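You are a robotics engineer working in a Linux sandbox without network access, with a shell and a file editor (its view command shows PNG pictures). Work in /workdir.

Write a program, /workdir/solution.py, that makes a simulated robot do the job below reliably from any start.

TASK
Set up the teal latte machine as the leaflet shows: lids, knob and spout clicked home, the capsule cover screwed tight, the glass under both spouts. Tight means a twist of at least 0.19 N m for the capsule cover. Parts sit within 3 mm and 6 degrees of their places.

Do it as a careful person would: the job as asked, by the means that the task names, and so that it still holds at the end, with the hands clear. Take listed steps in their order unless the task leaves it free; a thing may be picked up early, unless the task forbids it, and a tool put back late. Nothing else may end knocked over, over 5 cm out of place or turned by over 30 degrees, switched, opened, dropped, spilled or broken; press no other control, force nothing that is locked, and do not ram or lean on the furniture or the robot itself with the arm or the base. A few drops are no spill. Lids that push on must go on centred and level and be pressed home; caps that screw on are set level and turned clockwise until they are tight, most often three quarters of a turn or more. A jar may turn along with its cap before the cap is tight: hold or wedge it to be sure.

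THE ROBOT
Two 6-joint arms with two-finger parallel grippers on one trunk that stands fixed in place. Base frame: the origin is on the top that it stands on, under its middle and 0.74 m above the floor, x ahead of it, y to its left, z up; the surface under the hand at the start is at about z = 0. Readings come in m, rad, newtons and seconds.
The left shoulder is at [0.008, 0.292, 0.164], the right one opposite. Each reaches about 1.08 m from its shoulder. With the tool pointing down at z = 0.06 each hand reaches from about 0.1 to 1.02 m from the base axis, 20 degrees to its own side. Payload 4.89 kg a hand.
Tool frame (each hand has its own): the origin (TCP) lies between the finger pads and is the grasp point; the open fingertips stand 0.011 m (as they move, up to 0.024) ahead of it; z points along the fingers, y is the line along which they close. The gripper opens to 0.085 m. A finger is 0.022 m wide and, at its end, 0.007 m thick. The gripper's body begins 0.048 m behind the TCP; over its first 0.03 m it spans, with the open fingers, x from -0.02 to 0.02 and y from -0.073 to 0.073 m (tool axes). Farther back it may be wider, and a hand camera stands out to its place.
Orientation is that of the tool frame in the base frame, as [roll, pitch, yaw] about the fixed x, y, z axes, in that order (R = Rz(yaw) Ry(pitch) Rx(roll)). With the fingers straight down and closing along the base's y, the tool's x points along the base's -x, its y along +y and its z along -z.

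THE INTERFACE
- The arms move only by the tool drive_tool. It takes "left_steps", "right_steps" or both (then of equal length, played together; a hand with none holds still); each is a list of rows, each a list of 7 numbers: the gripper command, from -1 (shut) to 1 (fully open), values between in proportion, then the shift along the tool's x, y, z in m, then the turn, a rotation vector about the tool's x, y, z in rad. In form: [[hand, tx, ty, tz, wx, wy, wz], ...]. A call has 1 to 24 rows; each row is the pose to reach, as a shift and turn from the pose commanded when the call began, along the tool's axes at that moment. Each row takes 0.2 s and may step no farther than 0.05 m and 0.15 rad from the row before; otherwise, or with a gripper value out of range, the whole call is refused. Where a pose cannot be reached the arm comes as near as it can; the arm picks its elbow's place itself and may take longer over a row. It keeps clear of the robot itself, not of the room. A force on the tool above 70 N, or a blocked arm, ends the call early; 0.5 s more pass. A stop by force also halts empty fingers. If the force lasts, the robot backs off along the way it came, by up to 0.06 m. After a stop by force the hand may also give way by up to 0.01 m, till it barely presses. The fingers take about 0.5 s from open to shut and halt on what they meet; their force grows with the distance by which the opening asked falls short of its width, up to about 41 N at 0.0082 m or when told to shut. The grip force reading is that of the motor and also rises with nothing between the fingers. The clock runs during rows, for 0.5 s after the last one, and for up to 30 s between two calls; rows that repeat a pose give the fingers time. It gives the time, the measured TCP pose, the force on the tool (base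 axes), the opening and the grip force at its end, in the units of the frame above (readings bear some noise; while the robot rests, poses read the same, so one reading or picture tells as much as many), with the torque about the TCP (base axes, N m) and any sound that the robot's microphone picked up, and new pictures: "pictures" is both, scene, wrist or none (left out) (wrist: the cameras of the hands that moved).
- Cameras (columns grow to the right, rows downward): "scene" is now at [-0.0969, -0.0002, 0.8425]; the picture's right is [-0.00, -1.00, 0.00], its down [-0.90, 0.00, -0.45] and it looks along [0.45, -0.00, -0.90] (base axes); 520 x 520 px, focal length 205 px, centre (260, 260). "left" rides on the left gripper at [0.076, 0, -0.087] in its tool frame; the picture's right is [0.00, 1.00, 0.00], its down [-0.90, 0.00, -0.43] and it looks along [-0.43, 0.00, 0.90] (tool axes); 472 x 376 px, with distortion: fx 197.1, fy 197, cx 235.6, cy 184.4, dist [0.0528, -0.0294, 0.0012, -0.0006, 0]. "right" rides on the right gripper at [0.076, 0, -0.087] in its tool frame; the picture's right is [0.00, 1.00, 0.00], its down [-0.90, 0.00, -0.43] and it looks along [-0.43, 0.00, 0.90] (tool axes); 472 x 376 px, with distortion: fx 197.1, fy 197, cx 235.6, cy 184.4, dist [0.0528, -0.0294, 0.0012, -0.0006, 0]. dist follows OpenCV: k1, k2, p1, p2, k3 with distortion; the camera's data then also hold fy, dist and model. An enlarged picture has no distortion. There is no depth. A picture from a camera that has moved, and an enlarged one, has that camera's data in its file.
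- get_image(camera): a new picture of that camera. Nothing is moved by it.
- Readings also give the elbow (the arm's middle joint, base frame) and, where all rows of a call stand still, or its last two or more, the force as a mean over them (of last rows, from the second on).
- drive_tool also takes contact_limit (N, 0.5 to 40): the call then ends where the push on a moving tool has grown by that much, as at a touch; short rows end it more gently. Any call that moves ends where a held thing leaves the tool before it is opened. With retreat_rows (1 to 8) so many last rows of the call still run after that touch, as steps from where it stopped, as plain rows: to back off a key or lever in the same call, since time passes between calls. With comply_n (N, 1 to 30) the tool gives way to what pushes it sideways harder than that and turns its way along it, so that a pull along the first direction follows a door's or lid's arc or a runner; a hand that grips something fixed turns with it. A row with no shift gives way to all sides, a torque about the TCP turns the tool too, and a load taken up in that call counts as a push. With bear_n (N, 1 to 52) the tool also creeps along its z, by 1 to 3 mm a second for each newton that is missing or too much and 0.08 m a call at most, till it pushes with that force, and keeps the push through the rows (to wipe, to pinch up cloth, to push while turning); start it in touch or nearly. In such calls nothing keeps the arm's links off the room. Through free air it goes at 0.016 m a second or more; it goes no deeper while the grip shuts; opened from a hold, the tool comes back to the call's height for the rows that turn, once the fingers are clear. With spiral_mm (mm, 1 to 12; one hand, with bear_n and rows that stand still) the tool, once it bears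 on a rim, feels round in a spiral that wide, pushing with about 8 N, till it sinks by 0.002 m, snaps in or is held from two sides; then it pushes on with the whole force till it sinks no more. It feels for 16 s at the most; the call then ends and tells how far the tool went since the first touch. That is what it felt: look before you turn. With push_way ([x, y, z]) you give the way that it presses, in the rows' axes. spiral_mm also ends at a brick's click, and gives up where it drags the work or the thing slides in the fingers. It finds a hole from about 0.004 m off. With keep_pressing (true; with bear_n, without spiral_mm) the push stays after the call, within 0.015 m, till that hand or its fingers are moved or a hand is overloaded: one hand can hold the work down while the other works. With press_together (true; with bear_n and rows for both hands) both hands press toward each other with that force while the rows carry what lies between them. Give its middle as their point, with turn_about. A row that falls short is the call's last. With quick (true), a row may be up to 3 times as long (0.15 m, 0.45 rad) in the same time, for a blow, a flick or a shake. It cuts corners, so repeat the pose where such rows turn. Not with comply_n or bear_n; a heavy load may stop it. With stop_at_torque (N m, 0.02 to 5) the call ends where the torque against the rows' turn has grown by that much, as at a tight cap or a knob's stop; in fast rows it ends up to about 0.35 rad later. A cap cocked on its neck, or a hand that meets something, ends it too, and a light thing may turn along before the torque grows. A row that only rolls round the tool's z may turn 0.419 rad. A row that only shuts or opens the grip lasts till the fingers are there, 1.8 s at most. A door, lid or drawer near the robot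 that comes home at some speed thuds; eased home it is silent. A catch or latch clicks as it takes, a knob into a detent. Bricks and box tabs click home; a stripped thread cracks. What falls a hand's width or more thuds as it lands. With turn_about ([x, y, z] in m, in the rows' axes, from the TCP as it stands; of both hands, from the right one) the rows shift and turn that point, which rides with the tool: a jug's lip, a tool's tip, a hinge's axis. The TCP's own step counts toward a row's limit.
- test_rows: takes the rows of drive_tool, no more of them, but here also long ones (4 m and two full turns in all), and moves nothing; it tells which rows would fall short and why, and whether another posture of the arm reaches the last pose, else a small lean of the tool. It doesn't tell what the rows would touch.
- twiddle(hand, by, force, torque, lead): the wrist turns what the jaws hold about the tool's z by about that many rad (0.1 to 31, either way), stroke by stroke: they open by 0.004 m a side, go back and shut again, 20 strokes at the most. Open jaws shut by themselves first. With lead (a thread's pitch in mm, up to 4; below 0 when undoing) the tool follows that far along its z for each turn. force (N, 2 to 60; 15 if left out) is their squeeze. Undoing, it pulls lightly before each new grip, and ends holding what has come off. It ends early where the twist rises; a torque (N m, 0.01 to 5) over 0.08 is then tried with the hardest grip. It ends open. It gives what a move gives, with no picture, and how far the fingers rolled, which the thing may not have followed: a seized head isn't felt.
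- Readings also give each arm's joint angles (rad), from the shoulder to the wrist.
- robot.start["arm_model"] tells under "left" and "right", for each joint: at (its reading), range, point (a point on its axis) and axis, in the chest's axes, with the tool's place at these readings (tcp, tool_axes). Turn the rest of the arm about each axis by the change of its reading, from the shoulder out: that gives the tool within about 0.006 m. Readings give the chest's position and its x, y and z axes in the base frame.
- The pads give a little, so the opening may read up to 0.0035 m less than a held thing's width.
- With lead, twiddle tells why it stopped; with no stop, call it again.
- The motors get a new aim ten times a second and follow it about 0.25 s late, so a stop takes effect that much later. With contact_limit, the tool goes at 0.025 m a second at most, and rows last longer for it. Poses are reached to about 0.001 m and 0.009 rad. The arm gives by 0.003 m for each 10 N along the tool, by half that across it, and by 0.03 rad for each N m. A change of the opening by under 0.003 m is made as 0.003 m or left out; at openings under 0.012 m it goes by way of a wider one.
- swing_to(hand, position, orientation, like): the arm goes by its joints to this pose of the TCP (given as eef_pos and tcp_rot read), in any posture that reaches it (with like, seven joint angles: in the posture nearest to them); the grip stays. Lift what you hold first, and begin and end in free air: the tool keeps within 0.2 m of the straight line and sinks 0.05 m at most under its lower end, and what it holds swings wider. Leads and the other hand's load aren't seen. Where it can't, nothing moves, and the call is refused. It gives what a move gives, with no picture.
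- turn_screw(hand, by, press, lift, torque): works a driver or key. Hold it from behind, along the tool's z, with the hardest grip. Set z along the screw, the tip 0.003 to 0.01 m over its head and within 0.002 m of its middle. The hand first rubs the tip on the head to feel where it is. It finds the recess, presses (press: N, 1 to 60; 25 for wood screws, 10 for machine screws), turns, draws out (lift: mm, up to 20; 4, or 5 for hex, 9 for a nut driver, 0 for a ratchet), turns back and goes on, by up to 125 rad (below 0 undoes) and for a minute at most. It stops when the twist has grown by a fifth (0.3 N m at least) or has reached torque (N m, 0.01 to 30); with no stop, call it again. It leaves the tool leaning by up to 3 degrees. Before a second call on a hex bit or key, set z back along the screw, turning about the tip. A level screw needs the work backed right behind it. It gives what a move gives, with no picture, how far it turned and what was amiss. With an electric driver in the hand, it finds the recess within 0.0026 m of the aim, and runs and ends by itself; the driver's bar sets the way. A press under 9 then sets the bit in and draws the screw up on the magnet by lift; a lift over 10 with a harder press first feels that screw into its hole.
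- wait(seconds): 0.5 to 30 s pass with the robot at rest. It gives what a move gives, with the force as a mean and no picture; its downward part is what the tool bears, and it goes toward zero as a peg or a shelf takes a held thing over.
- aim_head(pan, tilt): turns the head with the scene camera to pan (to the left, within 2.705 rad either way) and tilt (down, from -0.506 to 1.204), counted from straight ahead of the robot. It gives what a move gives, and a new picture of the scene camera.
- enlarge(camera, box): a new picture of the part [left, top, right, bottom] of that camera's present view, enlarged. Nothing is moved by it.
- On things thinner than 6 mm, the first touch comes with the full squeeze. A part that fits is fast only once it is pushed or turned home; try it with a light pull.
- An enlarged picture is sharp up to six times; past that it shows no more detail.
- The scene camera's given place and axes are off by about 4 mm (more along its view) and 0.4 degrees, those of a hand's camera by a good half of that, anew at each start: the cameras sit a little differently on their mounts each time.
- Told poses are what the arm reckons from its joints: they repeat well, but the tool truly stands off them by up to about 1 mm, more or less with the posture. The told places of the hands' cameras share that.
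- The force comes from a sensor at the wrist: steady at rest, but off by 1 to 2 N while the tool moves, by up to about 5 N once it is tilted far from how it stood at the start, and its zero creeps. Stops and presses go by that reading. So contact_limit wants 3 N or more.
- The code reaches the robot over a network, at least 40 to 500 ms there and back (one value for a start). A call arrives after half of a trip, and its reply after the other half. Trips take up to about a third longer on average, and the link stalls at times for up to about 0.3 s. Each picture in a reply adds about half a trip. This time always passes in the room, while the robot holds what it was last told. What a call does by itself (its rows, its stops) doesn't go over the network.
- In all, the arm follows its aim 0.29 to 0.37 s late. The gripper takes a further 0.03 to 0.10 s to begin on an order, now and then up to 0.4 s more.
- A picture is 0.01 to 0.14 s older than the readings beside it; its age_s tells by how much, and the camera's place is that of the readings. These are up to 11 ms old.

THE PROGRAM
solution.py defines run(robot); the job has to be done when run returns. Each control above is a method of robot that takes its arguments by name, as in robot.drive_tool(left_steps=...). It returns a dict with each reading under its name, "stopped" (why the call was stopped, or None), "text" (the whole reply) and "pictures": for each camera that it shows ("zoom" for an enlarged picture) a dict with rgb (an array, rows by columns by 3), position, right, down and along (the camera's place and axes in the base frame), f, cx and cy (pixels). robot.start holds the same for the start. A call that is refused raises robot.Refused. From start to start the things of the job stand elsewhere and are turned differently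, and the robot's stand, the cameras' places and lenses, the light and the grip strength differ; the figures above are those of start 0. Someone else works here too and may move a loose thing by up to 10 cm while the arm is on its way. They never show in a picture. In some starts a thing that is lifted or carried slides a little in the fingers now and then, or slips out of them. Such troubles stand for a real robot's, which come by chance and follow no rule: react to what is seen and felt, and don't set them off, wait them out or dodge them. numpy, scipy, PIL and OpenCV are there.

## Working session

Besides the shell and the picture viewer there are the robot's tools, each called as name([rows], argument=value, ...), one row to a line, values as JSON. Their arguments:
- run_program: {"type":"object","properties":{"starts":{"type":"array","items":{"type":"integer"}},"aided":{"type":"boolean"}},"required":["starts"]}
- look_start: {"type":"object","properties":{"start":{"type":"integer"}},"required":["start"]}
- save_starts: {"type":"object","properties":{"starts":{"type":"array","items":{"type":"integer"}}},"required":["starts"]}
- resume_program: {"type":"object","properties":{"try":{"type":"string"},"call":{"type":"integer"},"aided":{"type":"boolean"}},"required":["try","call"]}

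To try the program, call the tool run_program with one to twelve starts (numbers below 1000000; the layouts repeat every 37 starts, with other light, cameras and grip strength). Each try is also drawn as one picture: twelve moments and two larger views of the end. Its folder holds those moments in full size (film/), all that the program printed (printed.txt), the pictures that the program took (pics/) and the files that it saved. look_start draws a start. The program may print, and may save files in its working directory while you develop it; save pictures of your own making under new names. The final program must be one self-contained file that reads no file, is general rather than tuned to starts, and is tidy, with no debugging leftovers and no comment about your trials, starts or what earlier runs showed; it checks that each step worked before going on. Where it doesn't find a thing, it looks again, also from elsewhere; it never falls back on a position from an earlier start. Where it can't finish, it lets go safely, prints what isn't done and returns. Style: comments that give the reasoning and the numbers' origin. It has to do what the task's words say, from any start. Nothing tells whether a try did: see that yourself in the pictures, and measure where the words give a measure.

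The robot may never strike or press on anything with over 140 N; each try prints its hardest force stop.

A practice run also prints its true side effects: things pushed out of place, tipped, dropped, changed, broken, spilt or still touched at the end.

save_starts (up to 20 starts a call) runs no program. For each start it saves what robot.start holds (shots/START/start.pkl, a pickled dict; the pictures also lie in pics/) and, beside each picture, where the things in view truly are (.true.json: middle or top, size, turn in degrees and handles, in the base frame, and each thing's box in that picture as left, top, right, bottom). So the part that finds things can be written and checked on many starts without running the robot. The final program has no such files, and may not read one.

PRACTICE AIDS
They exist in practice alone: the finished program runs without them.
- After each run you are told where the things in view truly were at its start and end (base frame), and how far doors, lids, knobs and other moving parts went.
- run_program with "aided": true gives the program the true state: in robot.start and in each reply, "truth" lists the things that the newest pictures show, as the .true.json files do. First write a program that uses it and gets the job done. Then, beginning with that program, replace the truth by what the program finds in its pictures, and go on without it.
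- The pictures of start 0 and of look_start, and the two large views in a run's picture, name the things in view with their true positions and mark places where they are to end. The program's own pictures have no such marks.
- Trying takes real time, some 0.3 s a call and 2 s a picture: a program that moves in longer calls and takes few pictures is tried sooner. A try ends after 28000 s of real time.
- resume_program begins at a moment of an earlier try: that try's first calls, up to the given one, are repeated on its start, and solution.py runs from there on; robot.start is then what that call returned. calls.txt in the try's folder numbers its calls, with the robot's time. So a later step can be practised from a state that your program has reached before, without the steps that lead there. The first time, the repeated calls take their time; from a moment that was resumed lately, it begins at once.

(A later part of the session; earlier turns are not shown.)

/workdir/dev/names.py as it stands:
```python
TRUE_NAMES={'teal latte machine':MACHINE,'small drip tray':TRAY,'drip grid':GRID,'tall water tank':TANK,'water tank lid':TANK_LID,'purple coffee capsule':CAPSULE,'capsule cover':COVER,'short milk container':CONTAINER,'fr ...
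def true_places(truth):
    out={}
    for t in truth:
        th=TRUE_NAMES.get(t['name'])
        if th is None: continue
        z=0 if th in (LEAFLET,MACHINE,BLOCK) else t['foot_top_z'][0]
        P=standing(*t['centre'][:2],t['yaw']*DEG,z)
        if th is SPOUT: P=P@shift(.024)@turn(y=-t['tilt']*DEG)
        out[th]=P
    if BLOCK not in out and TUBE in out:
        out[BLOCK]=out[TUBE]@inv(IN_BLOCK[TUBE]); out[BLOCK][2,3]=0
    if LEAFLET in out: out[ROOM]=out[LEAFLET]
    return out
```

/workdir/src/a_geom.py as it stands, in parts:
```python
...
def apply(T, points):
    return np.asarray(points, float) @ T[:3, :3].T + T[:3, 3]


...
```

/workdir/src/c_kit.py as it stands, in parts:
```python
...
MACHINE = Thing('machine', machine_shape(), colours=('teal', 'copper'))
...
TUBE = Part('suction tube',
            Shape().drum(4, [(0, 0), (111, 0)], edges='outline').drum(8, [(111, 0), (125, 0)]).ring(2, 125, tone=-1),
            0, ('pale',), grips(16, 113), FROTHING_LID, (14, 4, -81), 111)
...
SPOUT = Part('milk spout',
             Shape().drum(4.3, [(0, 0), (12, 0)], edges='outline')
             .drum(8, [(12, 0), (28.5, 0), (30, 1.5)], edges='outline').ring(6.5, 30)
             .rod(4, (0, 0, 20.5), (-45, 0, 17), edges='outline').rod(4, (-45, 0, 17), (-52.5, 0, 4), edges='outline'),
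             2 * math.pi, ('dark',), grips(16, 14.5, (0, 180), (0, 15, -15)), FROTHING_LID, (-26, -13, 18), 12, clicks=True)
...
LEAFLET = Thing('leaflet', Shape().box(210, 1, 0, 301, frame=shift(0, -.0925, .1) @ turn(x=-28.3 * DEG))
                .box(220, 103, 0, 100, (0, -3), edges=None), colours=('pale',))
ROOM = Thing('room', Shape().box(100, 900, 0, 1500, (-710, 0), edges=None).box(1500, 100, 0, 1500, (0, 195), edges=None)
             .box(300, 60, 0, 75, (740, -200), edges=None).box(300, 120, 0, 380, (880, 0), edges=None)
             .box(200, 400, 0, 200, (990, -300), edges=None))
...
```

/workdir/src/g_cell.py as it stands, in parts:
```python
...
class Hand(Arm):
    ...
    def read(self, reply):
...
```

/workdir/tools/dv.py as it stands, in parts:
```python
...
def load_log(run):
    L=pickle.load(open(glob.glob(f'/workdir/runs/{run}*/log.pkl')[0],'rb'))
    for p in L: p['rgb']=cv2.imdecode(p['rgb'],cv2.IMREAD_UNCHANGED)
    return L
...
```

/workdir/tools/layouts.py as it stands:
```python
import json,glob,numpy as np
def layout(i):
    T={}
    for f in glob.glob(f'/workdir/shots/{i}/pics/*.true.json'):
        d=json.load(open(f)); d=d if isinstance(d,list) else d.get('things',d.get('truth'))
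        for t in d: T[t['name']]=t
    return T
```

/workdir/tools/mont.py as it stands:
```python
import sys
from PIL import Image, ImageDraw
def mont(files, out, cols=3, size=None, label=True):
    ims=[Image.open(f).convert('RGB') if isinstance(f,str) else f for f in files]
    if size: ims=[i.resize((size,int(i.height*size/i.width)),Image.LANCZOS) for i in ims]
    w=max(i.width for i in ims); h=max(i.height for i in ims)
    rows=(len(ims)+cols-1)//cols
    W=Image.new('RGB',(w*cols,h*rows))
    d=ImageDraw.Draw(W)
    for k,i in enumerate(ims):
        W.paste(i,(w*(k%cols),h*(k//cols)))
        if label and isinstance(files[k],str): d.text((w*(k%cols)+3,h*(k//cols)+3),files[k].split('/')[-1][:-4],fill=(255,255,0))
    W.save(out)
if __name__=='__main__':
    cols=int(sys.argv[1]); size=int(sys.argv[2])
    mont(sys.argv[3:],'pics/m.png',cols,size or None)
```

View /workdir/start0/pics/000_scene.png

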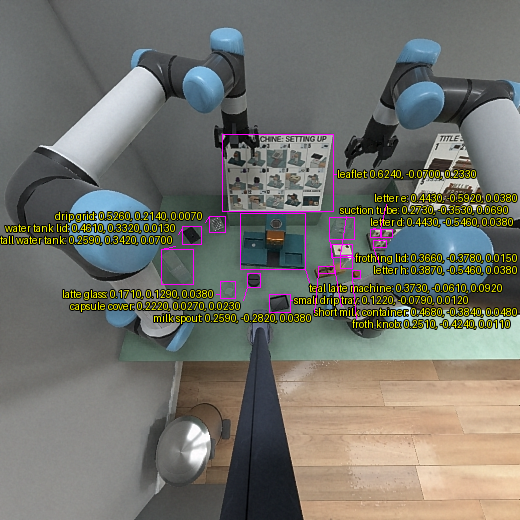

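```bash
cd /workdir && ls runs/007_start9 runs/007_start9/fits | head -80; ls runs/007_start9/pics | wc -l; head -c 9000 runs/007_start9/printed.txt; ls shots/0 shots/0/pics
```

```text
runs/007_start9:
calls.txt
film
film.png
fits
log.pkl
pics
printed.txt
solution.py

runs/007_start9/fits:
0026_drip_tray.jpg
0030_drip_tray.jpg
0034_drip_tray.jpg
0036_drip_tray.jpg
0037_machine.jpg
0054_drip_tray.jpg
0057_drip_grid.jpg
0061_drip_grid.jpg
0069_drip_grid.jpg
0071_drip_grid.jpg
0072_drip_tray.jpg
0083_drip_grid.jpg
0086_water_tank.jpg
0090_water_tank.jpg
0094_water_tank.jpg
0096_water_tank.jpg
0097_machine.jpg
0108_water_tank.jpg
0112_tank_lid.jpg
0116_tank_lid.jpg
0121_tank_lid.jpg
0123_tank_lid.jpg
0124_water_tank.jpg
0133_tank_lid.jpg
0137_capsule.jpg
0141_capsule.jpg
0147_capsule.jpg
0149_capsule.jpg
0150_machine.jpg
0161_capsule.jpg
0164_capsule_cover.jpg
0168_capsule_cover.jpg
0176_capsule_cover.jpg
0178_capsule_cover.jpg
0179_machine.jpg
0192_capsule_cover.jpg
0196_milk_container.jpg
0200_milk_container.jpg
0203_milk_container.jpg
0206_milk_container.jpg
0207_machine.jpg
0218_milk_container.jpg
114
#1 == calibrate left
mount [ 0.69 -2.26 -4.27] [-0.22 -0.03  0.23] machine [420.94 -65.59  -0.03] -90.01561528326648
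#12 == calibrate right
mount [ 0.77 -0.31 -2.04] [-0.2  -0.36  0.  ] machine [421.02 -64.54   0.01] -89.99252963167187
missing []
#22 == take drip tray [right cost 1.9 tilt 12]
    #26 fit drip tray met 0.83 moved [0.66 1.05 0.2 ] [ 0.   -0.    0.13] vs truth [0.66 1.05 0.2 ] 0.1
    #30 fit drip tray met 0.82 moved [0.03 1.26 0.07] [-0.   -0.   -0.04] vs truth [0.7  2.3  0.27] 0.1
    #34 fit drip tray met 0.74 moved [ 0.37 -1.29 -0.27] [-0.56 -0.17  0.42] vs truth [ 0.79  0.6  -0.5 ] 0.5
#34 == put drip tray [right cost 1.9 tilt 12]
    #36 fit drip tray met 0.60 moved [-0.17 -0.28 -0.11] [-0.97 -0.01  0.35] vs truth [ 0.34 -0.53 -0.08] 0.2
    #37 fit machine met 0.61 moved [-0.86  0.24 -0.02] [-0.   -0.01  0.44] vs truth [-0.84  1.7  -0.  ] 0.4
    #44 t=80 drive_tool right p=[318.9 -67.9  60.3] F=[-0.6 -2.  -0.7] M=[-0.14  0.02 -0.12] w=56.0 ff=34.8 {'contact_limit': 5} stopped in row 6 (right hand): the force on the tool changed by as much as was asked; the commanded pose now lies on the row's line, as far along as the tool got
drip tray short of seat 23.255910073858654
#46 == slide_tray right
pushed to [  3.07 -94.    18.37]
    #54 fit drip tray met 0.69 moved [1.97 1.02 0.98] [-1.68  0.08 -0.43] vs truth [ 2.15  2.36 -2.97] -1.0
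drip tray seated at [ 1.   -1.98  0.98]
#54 == take drip grid [right cost 2.8 tilt 26]
    #57 fit drip grid met 0.84 moved [ 0.4   1.06 -0.2 ] [ 0.01 -0.    0.11] vs truth [ 0.4   1.06 -0.2 ] 0.1
    #61 fit drip grid met 0.77 moved [-0.26 -0.13  0.34] [ 0.03 -0.01 -0.06] vs truth [0.14 0.93 0.14] 0.0
    #69 fit drip grid met 0.86 moved [1.2  1.31 0.02] [ 0.32 -0.01 -1.1 ] vs truth [ 0.34  1.72 -0.37] 0.1
#69 == put drip grid [right cost 2.8 tilt 26]
    #71 fit drip grid met 0.92 moved [0.68 0.32 0.11] [-0.41 -0.14 -0.32] vs truth [0.16 1.57 1.08] -0.5
    #72 fit drip tray met 0.72 moved [0.76 0.08 0.04] [-0.    0.    0.04] vs truth [ 2.91  2.44 -2.92] -0.9
    #79 t=136 drive_tool right p=[340.4 -67.7  56.3] F=[-1.   0.6  0.8] M=[-0.08 -0.15 -0.02] w=56.0 ff=35.3 {'contact_limit': 5} stopped in row 7 (right hand): the force on the tool changed by as much as was asked; the commanded pose now lies on the row's line, as far along as the tool got
drip grid short of seat 4.693816138130441
    #83 fit drip grid met 0.54 moved [ 1.04 -1.06  0.54] [ 0.35 -0.13 -0.53] vs truth [ 1.44  0.44 -2.39] -0.5
drip grid seated at [1.06 1.05 0.51]
#83 == take water tank [right cost 1.3 tilt 0]
    #86 fit water tank met 0.74 moved [-0.11  1.12 -1.04] [0.   0.04 0.23] vs truth [-0.11  1.12 -1.04] 0.2
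    #90 fit water tank met 0.73 moved [0.17 0.23 0.62] [-0.01  0.03 -0.02] vs truth [ 0.05  1.35 -0.42] 0.2
    #94 fit water tank met 0.71 moved [-0.21  1.01 -0.24] [ 0.09  0.36 -0.12] vs truth [ 0.25  2.86 -0.76] 0.1
#94 == put water tank [right cost 1.3 tilt 0]
    #96 fit water tank met 0.75 moved [ 0.43 -1.55  0.25] [-0.05 -0.56 -0.25] vs truth [0.16 0.43 0.48] 0.2
    #97 fit machine met 0.79 moved [ 0.26 -0.43  0.3 ] [ 0.02  0.06 -0.5 ] vs truth [-0.59  1.27  0.3 ] -0.1
water tank short of seat -1.6300602198556502
    #108 fit water tank met 0.70 moved [-0.05 -0.93 -1.73] [-0.06 -0.29  0.4 ] vs truth [ 0.47  0.32 -0.52] 0.3
water tank seated at [ 0.93 -0.04 -1.73]
#108 == take tank lid [left cost 1.1 tilt 0]
    #112 fit tank lid met 0.90 moved [-0.19  0.11  0.41] [-0.01  0.02 -0.25] vs truth [-0.19  0.11  0.41] -0.2
    #116 fit tank lid met 0.78 moved [-0.49  0.58  0.12] [ 0.   -0.01  0.03] vs truth [-0.67  0.69  0.53] -0.2
    #121 fit tank lid met 0.86 moved [0.62 0.33 0.27] [ 0.35 -0.28 -0.36] vs truth [-0.86  0.    0.61] -0.6
#121 == put tank lid [left cost 1.1 tilt 0]
    #123 fit tank lid met 0.82 moved [ 0.21  0.59 -0.64] [-0.03  0.34 -0.07] vs truth [-0.38  0.55  0.98] -0.7
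    #124 fit water tank met 0.73 moved [ 0.42 -1.09 -0.02] [-0.   -0.06  0.1 ] vs truth [ 0.89 -0.77 -0.54] 0.4
    #128 t=222 drive_tool left p=[440.2  25.3 185.4] F=[0.  0.  1.4] M=[0.08 0.06 0.01] w=12.0 ff=31.6 {'contact_limit': 5} stopped in row 9 (left hand): the force on the tool changed by as much as was asked; the commanded pose now lies on the row's line, as far along as the tool got
tank lid short of seat 1.9244349462611
    #129 t=225 drive_tool left p=[440.5  25.4 183.8] F=[-4.2  4.5 37.3] M=[ 0.17  0.16 -0.03] w=12.0 ff=31.8 {'contact_limit': 40} heard: snap
tank lid short after press 0.3244349462610818
    #133 fit tank lid met 0.86 moved [ 0.07 -0.11  1.09] [-0.26  0.82 -0.2 ] vs truth [0.2  0.07 0.55] 0.2
tank lid seated at [-0.12 -0.07  1.09]
#133 == take capsule [left cost 1.0 tilt 0]
    #137 fit capsule met 0.81 moved [ 0.42  1.43 -0.02] [0.   0.   0.03] vs truth [ 0.42  1.43 -0.02] -0.0
    #141 fit capsule met 0.80 moved [-0.11  0.29 -0.05] [ 0.  0. -0.] vs truth [ 0.3   1.73 -0.07] 0.0
    #147 fit capsule met 0.85 moved [ 0.21 -0.07 -0.04] [ 0.14  0.25 -0.  ] vs truth [-0.49  0.76 -0.42] -0.0
#147 == put capsule [left cost 1.0 tilt 0]
    #149 fit capsule met 0.49 moved [-1.49  0.99 -0.21] [ 0.02  0.2  -0.  ] vs truth [-1.43  2.27  4.07] 0.0
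    #150 fit machine met 0.75 moved [-0.47 -1.02  0.44] [-0.03 -0.1   0.23] vs truth [-1.06  0.24  0.74] 0.2
    #157 t=271 drive_tool left p=[445.8 -68.7 220.5] F=[-0.3 -0.3  0.5] M=[0.09 0.05 0.02] w=24.8 ff=17.9 {'contact_limit': 5} stopped in row 5 (left hand): the force on the tool changed by as much as was asked; the commanded pose now lies on the row's line, as far along as the tool got
capsule short of seat 9.65436721959842
    #161 fit capsule met 0.82 moved [-0.6   1.33 -0.07] [ 0.13  0.3  -0.  ] vs truth [-0.22  1.09  0.65] -0.0
capsule seated at [ 0.92 -1.13 -0.07]
#161 == take capsule cover [left cost 2.3 tilt 0]
    #164 fit capsule cover met 0.89 moved [ 0.14  1.14 -0.4 ] [ 0.   -0.   -0.43] vs truth [ 0.14  1.14 -0.4 ] -0.4
    #168 fit capsule cover met 0.83 moved [ 0.1   0.26 -0.08] [-0.01  0.01 -0.  ] vs truth [ 0.24  1.4  -0.47] -0.4
    #176 fit capsule cover met 0.86 moved [ 0.48 -0.6  -0.07] [-0.08  0.01  0.09] vs truth [ 0.33  1.5  -0.64] -0.3
#176 == put capsule cover [left cost 2.3 tilt 0]
    #178 fit capsule cover met 0.82 moved [ 0.57 -0.65 -0.28] [ 0.08 -0.08 -0.17] vs truth [-0.45  1.16 -0.52] -0.9
    #179 fit machine met 0.75 moved [-0.04  0.44 -0.02] [-0.02 -0.02 -0.02] vs truth [-1.1   0.68  0.72] 0.2
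    #186 t=320 drive_tool left p=[444.9 -67.9 213.7] F=[-0.4  0.1  1. ] M=[ 0.03 -0.03  0.01] w=54.4 ff=32.8 {'contact_limit': 5} stopped in row 8 (left hand): the force on the tool changed by as much as was asked; the commanded pose now lies on the row's line, as far along as the tool got
capsule cover short of seat 3.2901527264496133
    #187 t=350 twiddle left p=[445.3 -68.4 211. ] F=[-0.4  0.  -0.1] M=[ 0.02 -0.07  0.01] w=68.4 ff=0.0 {'hand': 'left', 'by': 6.3, 'force': 25, 'torque': 0.3, 'lead': 2} fingers rolled: 6.301 | strokes: 4
time: 350.3
left_eef_pos: [0.4453, -0.0684, 0.211]
left_tcp_rot: [3.14, 0.011, 2.348]
left_contact_force: [-0.4, 0.0, -0.1]
left_mean force: [-0.38, -0.07, -0.08]
left_moment: [0.02, -0.07, 0.01]
left_gripper_width: 0.0684
left_finger_force: 0.0
left_joint angles: [0.686, 0.312, 0.0, 1.56, 1.883, 1.573, -0.108]
left_elbow: [0.1571, 0.3319, 0.5681]
right_eef_pos: [0.5098, -0.3249, 0.4307]
right_tcp_rot: [3.137, 0.005, 3.054]
right_contact_force: [0.0, -0.2, -0.2]
right_mean force: [0.03, 0.02, -0.35]
right_moment: [0.03, 0.01, 0.0]
right_gripper_width: 0.0852
right_finger_force: 0.0
right_joint angles: [-0.091, -0.105, 0.0, 1.456, 1.356, 1.566, -0.003]
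right_elbow: [0.0161, -0.4092, 0.587]
chest position: [0.0, 0.0001, 0.1639]
chest axes: [[1.0, 0.0, 0.0], [0.0, 1.0, 0.0], [0.0, 0.0, 1.0]]
head pan, tilt: [-0.208, 0.949]
fingers rolled: 6.301
strokes: 4
    #188 t=377 twiddle left p=[445.2 -68.1 210.5] F=[-0.3 -0.1  0.2] M=[ 0.04 -0.06  0.02] w=68.0 ff=0.1 {'hand': 'left', 'by': 6.3, 'force': 25, 'torque': 0.3, 'lead': 2} fingers rolled: 2.897 | strokes: 4 | stopped: the twist at the wrist rose to the torque asked for
time: 376.8
left_eef_pos: [0.4452, -0.0681, 0.2105]
left_tcp_rot: [-3.142, 0.025, 2.208]
left_contact_force: [-0.3, -0.1, 0.2]
left_mean force: [-0.11, -0.08, 0.43]
left_moment: [0.04, -0.06, 0.02]
left_gripper_width: 0.068
left_finger_force: 0.1
left_joint angles: [0.682, 0.305, 0.0, 1.576, 1.904, 1.564, -0.25]
left_elbow: [0.155, 0.334, 0.5693]
right_eef_pos: [0.5098, -0.3249, 0.4307]
right_tcp_rot: [3.137, 0.005, 3.054]
right_contact_force: [-0.1, -0.1, -0.2]
right_mean force: [-0.13, -0.1, -0.22]
right_moment: [0.02, -0.01, -0.01]
right_gripper_width: 0.0852
right_finger_force: 0.0
right_joint angles: [-0.091, -0.105, 0.0, 1.456, 1.356, 1.566, -0.003]
right_elbow: [0.0161, -0.4092, 0.587]
chest position: [0.0, 0.0001, 0.1639]
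chest axes: [[1.0, 0.0, 0.0], [0.0, 1.0, 0.0], [0.0, 0.0, 1.0]]
head pan, tilt: [-0.208, 0.949]
fingers rolled: 2.897
strokes: 4
stopped: the twishots/0:
pics
start.pkl

shots/0/pics:
000_left.json
000_left.png
000_left.true.json
000_right.json
000_right.png
000_right.true.json
000_scene.json
000_scene.png
000_scene.true.json
```

```bash
cd /workdir && ls runs/002_start5/pics | head -40; ls pics; tail -c 2500 runs/007_start9/printed.txt; cat runs/007_start9/calls.txt | head -60
```

```text
000_left.json
000_left.png
000_right.json
000_right.png
000_scene.json
000_scene.png
001_zoom.json
001_zoom.png
002_zoom.json
002_zoom.png
003_zoom.json
003_zoom.png
004_zoom.json
004_zoom.png
005_zoom.json
005_zoom.png
006_zoom.json
006_zoom.png
007_zoom.json
007_zoom.png
008_zoom.json
008_zoom.png
009_zoom.json
009_zoom.png
010_zoom.json
010_zoom.png
leaf.png
m.png
3, -0.1, -0.22]
right_moment: [0.02, -0.01, -0.01]
right_gripper_width: 0.0852
right_finger_force: 0.0
right_joint angles: [-0.091, -0.105, 0.0, 1.456, 1.356, 1.566, -0.003]
right_elbow: [0.0161, -0.4092, 0.587]
chest position: [0.0, 0.0001, 0.1639]
chest axes: [[1.0, 0.0, 0.0], [0.0, 1.0, 0.0], [0.0, 0.0, 1.0]]
head pan, tilt: [-0.208, 0.949]
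fingers rolled: 2.897
strokes: 4
stopped: the twist at the wrist rose to the torque asked for
    #192 fit capsule cover met 0.65 moved [-0.1   0.52 -0.45] [-0.63 -0.3   0.06] vs truth [-0.71  1.76  0.23] -6.8
capsule cover seated at [ 0.23 -0.48 -0.45]
#192 == take milk container [right cost 2.6 tilt 15]
    #196 fit milk container met 0.66 moved [ 0.26  0.81 -0.63] [0.03 0.01 0.06] vs truth [ 0.26  0.81 -0.63] 0.1
    #200 fit milk container met 0.64 moved [-0.96  0.69  0.25] [-0.02  0.02 -0.24] vs truth [-0.7   1.5  -0.39] -0.2
    #203 fit milk container met 0.68 moved [ 0.16  0.43 -0.6 ] [-0.34  0.3   0.08] vs truth [-1.24  1.53 -0.79] -0.1
#203 == put milk container [right cost 2.6 tilt 15]
    #206 fit milk container met 0.17 moved [-1.02  1.11 -0.05] [ 0.29  0.19 -0.23] vs truth [-0.65  2.5   9.95] 0.0
    #207 fit machine met 0.71 moved [ 0.87  0.81 -0.7 ] [ 0.01  0.03 -0.2 ] vs truth [-0.22  1.49  0.02] -0.0
    #214 t=428 drive_tool right p=[ 376.  -165.3  110.9] F=[-0.2 -0.1  1.1] M=[ 0.04 -0.08 -0.02] w=54.0 ff=35.0 {'contact_limit': 5} stopped in row 10 (right hand): the force on the tool changed by as much as was asked; the commanded pose now lies on the row's line, as far along as the tool got
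milk container short of seat 7.800170606000634
    #218 fit milk container met 0.60 moved [ 0.94 -1.71 -1.37] [ 0.33 -0.19 -0.35] vs truth [ 0.65 -0.15 -0.07] -0.4
milk container seated at [ 1.7   0.94 -1.37]
#218 == take frothing lid [left cost 2.5 tilt 0]
Traceback (most recent call last):
  File "solution.py", line 1187, in run
    try: Job(robot).work()
         ~~~~~~~~~~~~~~~^^
  File "solution.py", line 1113, in work
    self.take(part, plans[0])
    ~~~~~~~~~^^^^^^^^^^^^^^^^
  File "solution.py", line 1168, in g
    return f(self,*a,**k)
  File "solution.py", line 1035, in take
    self.travel(hand, self.hover(part, self.places[part] @ plan.tool, self.places[part]))
    ~~~~~~~~~~~^^^^^^^^^^^^^^^^^^^^^^^^^^^^^^^^^^^^^^^^^^^^^^^^^^^^^^^^^^^^^^^^^^^^^^^^^^
  File "solution.py", line 863, in travel
    raise Trouble(f'no free way for the {hand.side} hand')
<run_path>.Trouble: no free way for the left hand

1 2.5 s drive_tool
2 5.1 s drive_tool
3 5.4 s get_image
4 6.0 s enlarge
5 10.0 s drive_tool
6 10.3 s get_image
7 10.8 s enlarge
8 16.9 s drive_tool
9 18.2 s drive_tool
10 18.6 s get_image
11 19.1 s enlarge
12 23.3 s drive_tool
13 26.8 s drive_tool
14 27.1 s get_image
15 27.6 s enlarge
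16 31.6 s drive_tool
17 32.0 s get_image
18 32.5 s enlarge
19 38.5 s drive_tool
20 39.9 s drive_tool
21 40.2 s get_image
22 40.8 s enlarge
23 42.6 s drive_tool
24 48.5 s drive_tool
25 50.3 s drive_tool
26 50.6 s enlarge
27 52.4 s drive_tool
28 53.8 s drive_tool
29 56.4 s drive_tool
30 56.8 s enlarge
31 58.4 s drive_tool
32 60.0 s drive_tool
33 62.5 s drive_tool
34 62.9 s enlarge
35 67.7 s drive_tool
36 68.1 s enlarge
37 68.6 s enlarge
38 71.0 s drive_tool
39 72.4 s drive_tool
40 73.8 s drive_tool
41 75.2 s drive_tool
42 76.6 s drive_tool
43 78.0 s drive_tool
44 80.1 s drive_tool
45 81.7 s drive_tool
46 83.9 s drive_tool
47 85.7 s drive_tool
48 87.1 s drive_tool
49 89.9 s drive_tool
50 93.3 s drive_tool
51 94.7 s drive_tool
52 96.9 s drive_tool
53 98.9 s drive_tool
54 99.2 s enlarge
55 101.1 s drive_tool
56 103.3 s drive_tool
57 103.6 s enlarge
58 105.4 s drive_tool
59 106.8 s drive_tool
60 109.1 s drive_tool
```

View /workdir/pics/leaf.png

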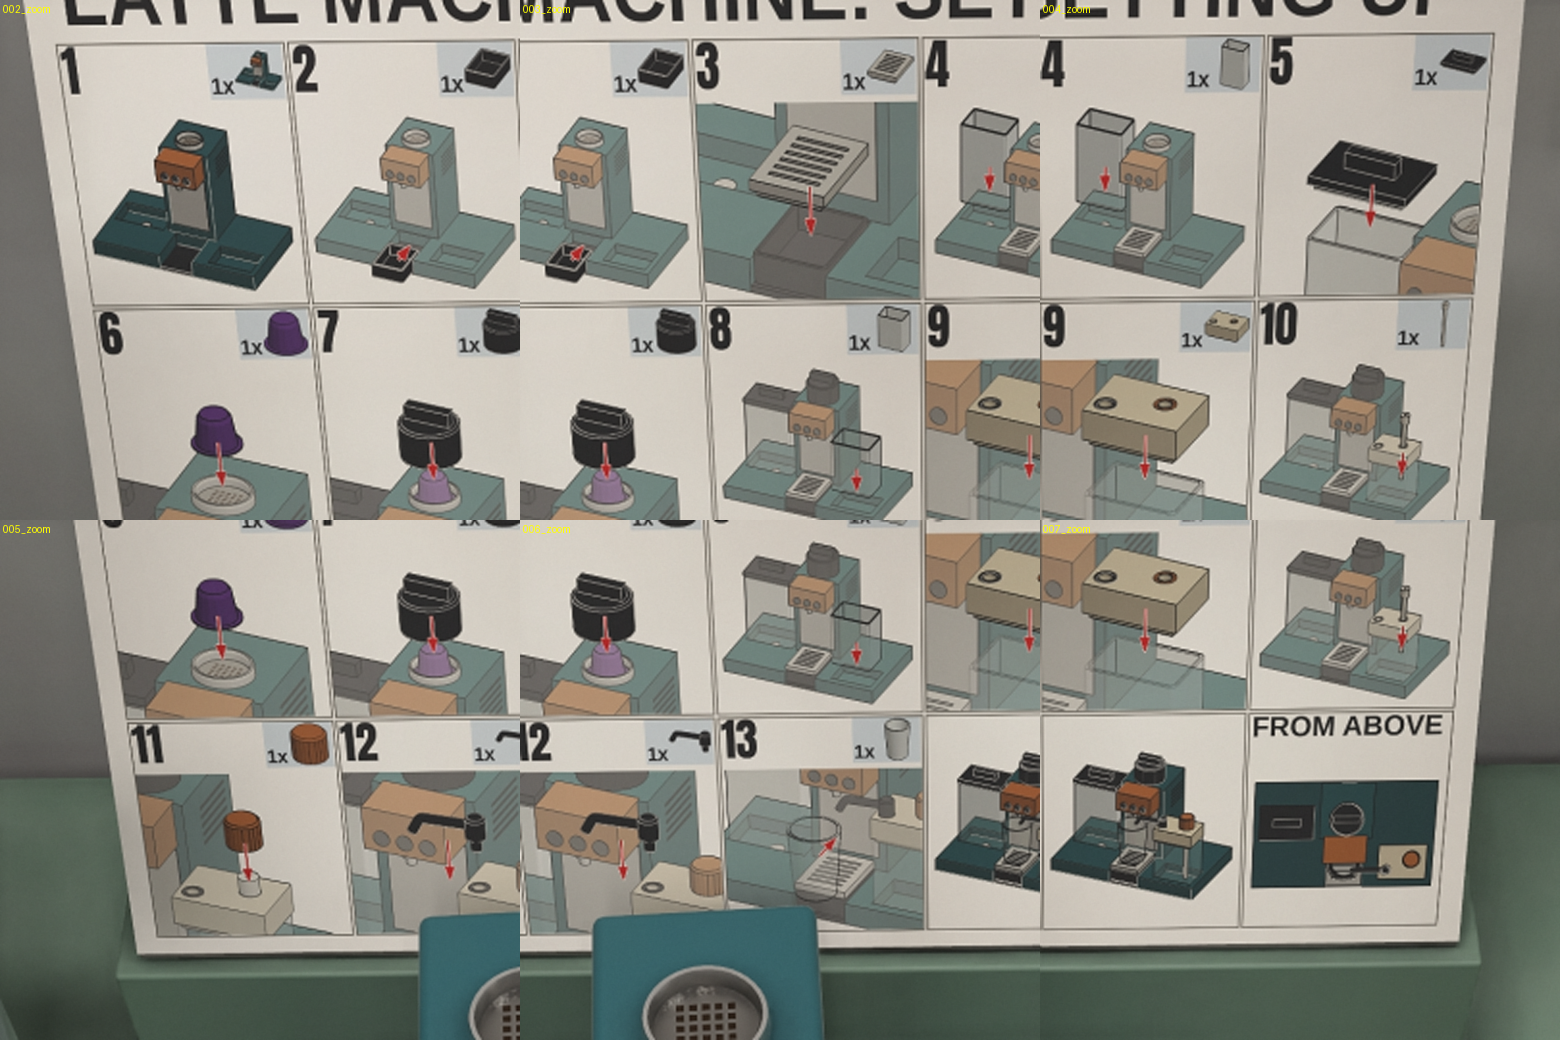

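View /workdir/runs/007_start9/film.png

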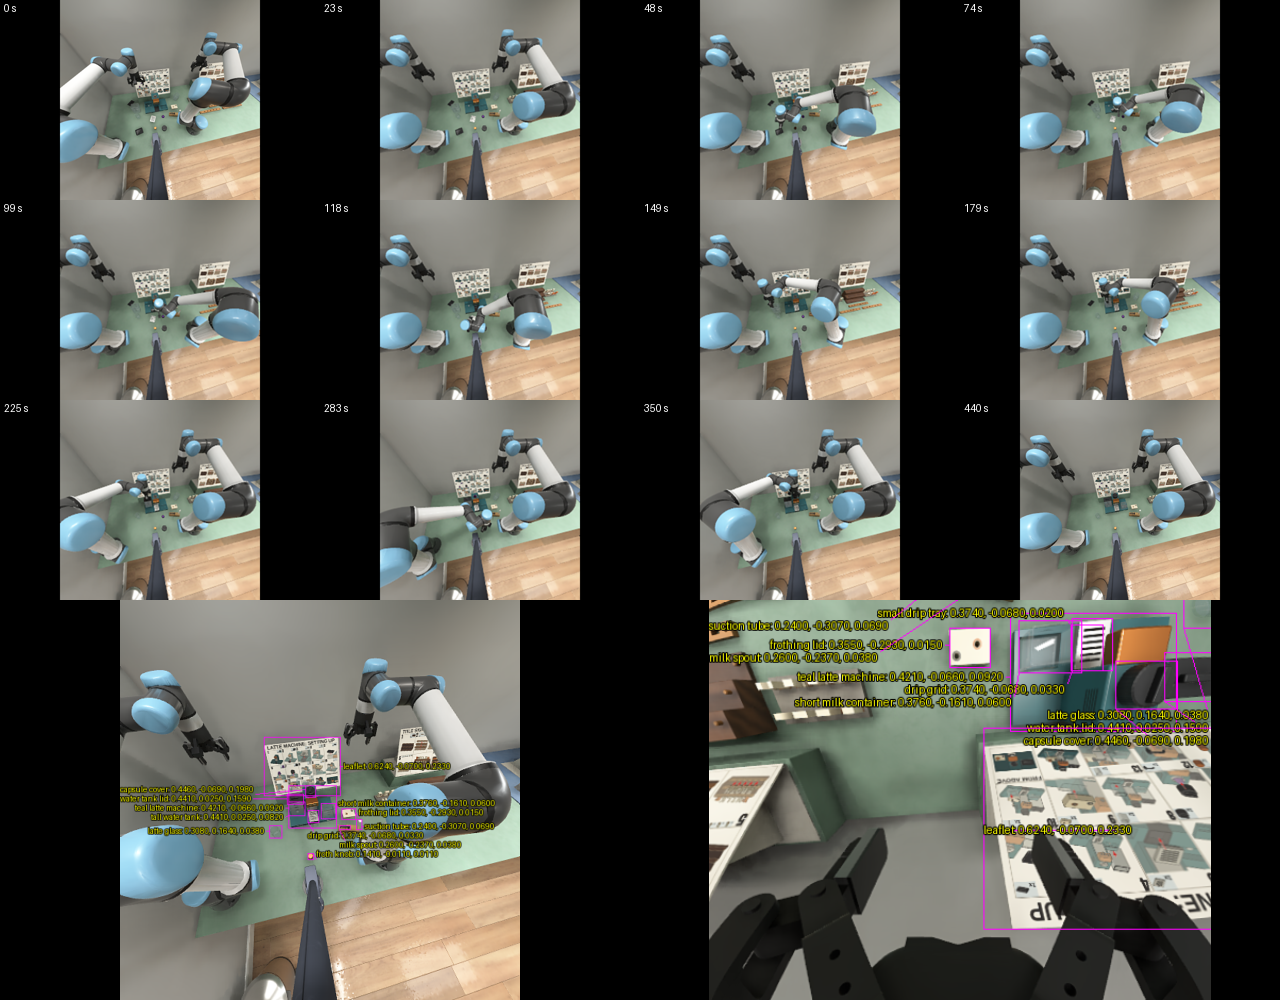

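```bash
cd /workdir && cat > dev/t9.py <<'E'
exec(open('/workdir/tools/dv.py').read())
from layouts import layout
L=load_log('007')
for p in L[:4]: print(p['n'],p['kind'],p['rgb'].shape,p['f'],p['cx'],p['cy'],np.array(p['along']),np.array(p['right']),p['position'],p.get('age_s'))
def foot(th,P):
    pts=apply(P,th.shape.hull)[:,:2]; return cv2.convexHull(pts.astype(np.float32))[:,0]
def gap(a,b): return min(min(-cv2.pointPolygonTest(a,tuple(map(float,q)),True) for q in b),min(-cv2.pointPolygonTest(b,tuple(map(float,q)),True) for q in a))
for i in range(12):
    P=true_places(layout(i).values()); M=P[MACHINE]
    th=[t for t in P if t not in (ROOM,TUBE,SPOUT)]
    F={t:foot(t,P[t]) for t in th}
    g=sorted((round(gap(F[a],F[b])*1e3),a.name[:7],b.name[:7]) for a,b in itertools.combinations(th,2))[:3]
    print(i,len(th),'M',(M[:2,3]*1e3).round(),'L',(P[LEAFLET][:2,3]*1e3).round(),g)
    print('    ',' '.join(f"{t.name.split()[-1][:5]}({P[t][0,3]*1e3:.0f},{P[t][1,3]*1e3:.0f})" for t in th if t not in (MACHINE,LEAFLET)))
E
python3 dev/t9.py
```

```text
3 left (376, 472, 3) 197.1 235.6 184.4 [ 0.64 -0.   -0.76] [ 0.    1.   -0.01] [ 0.28 -0.07  0.36] 0.034
4 zoom (376, 472, 3) 426.5 235.9 282.2 [ 0.64 -0.   -0.76] [ 0.    1.   -0.01] [ 0.28 -0.07  0.36] 0.019
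6 left (376, 472, 3) 197.1 235.6 184.4 [ 0.1  -0.56 -0.82] [0.99 0.17 0.  ] [0.4  0.05 0.37] 0.028
7 zoom (376, 472, 3) 351.8 215.2 325.3 [ 0.1  -0.56 -0.82] [ 0.99  0.17 -0.  ] [0.4  0.05 0.37] 0.046
0 12 M [373. -61.] L [624. -70.] [(37, 'milk co', 'frothin'), (38, 'froth k', 'drying '), (42, 'frothin', 'drying ')]
     tray(122,-79) grid(526,214) tank(259,342) conta(468,-384) glass(171,129) lid(461,332) cover(222,27) lid(366,-378) knob(251,-424) block(264,-307)
1 13 M [397. -15.] L [624. -20.] [(25, 'drip gr', 'glass'), (31, 'machine', 'drying '), (39, 'milk co', 'drying ')]
     tray(400,210) grid(138,123) tank(337,421) capsu(449,-221) conta(242,-334) glass(223,138) lid(509,303) cover(265,239) lid(221,-78) knob(344,-417) block(339,-252)
2 13 M [357.  35.] L [579.  31.] [(25, 'milk co', 'drying '), (41, 'machine', 'leaflet'), (43, 'water t', 'leaflet')]
     tray(186,398) grid(174,46) tank(413,285) capsu(182,-101) conta(379,-230) glass(74,236) lid(360,414) cover(193,187) lid(143,-241) knob(390,-349) block(291,-226)
3 13 M [373.  84.] L [624.  80.] [(29, 'frothin', 'froth k'), (34, 'machine', 'drip tr'), (38, 'glass', 'tank li')]
     tray(455,301) grid(201,177) tank(545,469) capsu(85,220) conta(518,-206) glass(378,516) lid(365,409) cover(313,308) lid(386,-233) knob(402,-150) block(282,-163)
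4 12 M [345.  83.] L [568.  74.] [(24, 'capsule', 'froth k'), (30, 'milk co', 'leaflet'), (34, 'froth k', 'drying ')]
     tray(381,349) grid(53,105) tank(543,410) capsu(199,117) conta(475,-208) lid(73,290) cover(192,10) lid(332,-194) knob(205,-54) block(234,-163)
5 12 M [407.  72.] L [624.  30.] [(28, 'machine', 'milk co'), (31, 'machine', 'leaflet'), (33, 'drip gr', 'frothin')]
     tray(209,85) grid(217,-19) tank(490,337) capsu(263,-261) conta(435,-127) lid(315,303) cover(149,175) lid(157,-109) knob(282,-139) block(366,-249)
6 13 M [395.  83.] L [624.  80.] [(29, 'drip gr', 'glass'), (33, 'glass', 'capsule'), (38, 'froth k', 'drying ')]
     tray(231,304) grid(216,191) tank(400,317) capsu(206,-183) conta(438,-155) glass(239,100) lid(476,439) cover(154,83) lid(156,-30) knob(376,-260) block(301,-177)
7 13 M [385.  27.] L [623. -24.] [(23, 'machine', 'drying '), (41, 'machine', 'capsule'), (47, 'tank li', 'capsule')]
     tray(171,298) grid(119,-94) tank(512,283) capsu(438,-175) conta(307,-350) glass(371,255) lid(177,109) cover(210,5) lid(469,-316) knob(174,-201) block(270,-200)
8 13 M [306. -15.] L [519. -27.] [(30, 'machine', 'capsule'), (32, 'froth k', 'leaflet'), (32, 'machine', 'leaflet')]
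     tray(204,197) grid(402,263) tank(308,213) capsu(171,33) conta(64,-163) glass(164,296) lid(388,396) cover(65,89) lid(320,-340) knob(429,-283) block(208,-273)
9 13 M [421. -66.] L [624. -70.] [(25, 'machine', 'leaflet'), (35, 'water t', 'glass'), (40, 'machine', 'drip gr')]
     tray(142,161) grid(252,-1) tank(398,177) capsu(259,-126) conta(490,-362) glass(308,164) lid(533,257) cover(120,-108) lid(355,-293) knob(141,-11) block(253,-262)
10 13 M [351. -10.] L [574. -20.] [(42, 'machine', 'leaflet'), (43, 'froth k', 'drying '), (45, 'water t', 'capsule')]
     tray(370,405) grid(172,292) tank(410,256) capsu(188,162) conta(125,-80) glass(152,76) lid(519,377) cover(296,288) lid(387,-345) knob(198,-170) block(227,-270)
11 11 M [406. 102.] L [624.  80.] [(29, 'machine', 'capsule'), (30, 'machine', 'milk co'), (32, 'machine', 'leaflet')]
     tray(428,465) tank(346,341) capsu(218,12) conta(443,-108) glass(526,413) cover(263,125) lid(450,-252) knob(165,-26) block(321,-157)
```

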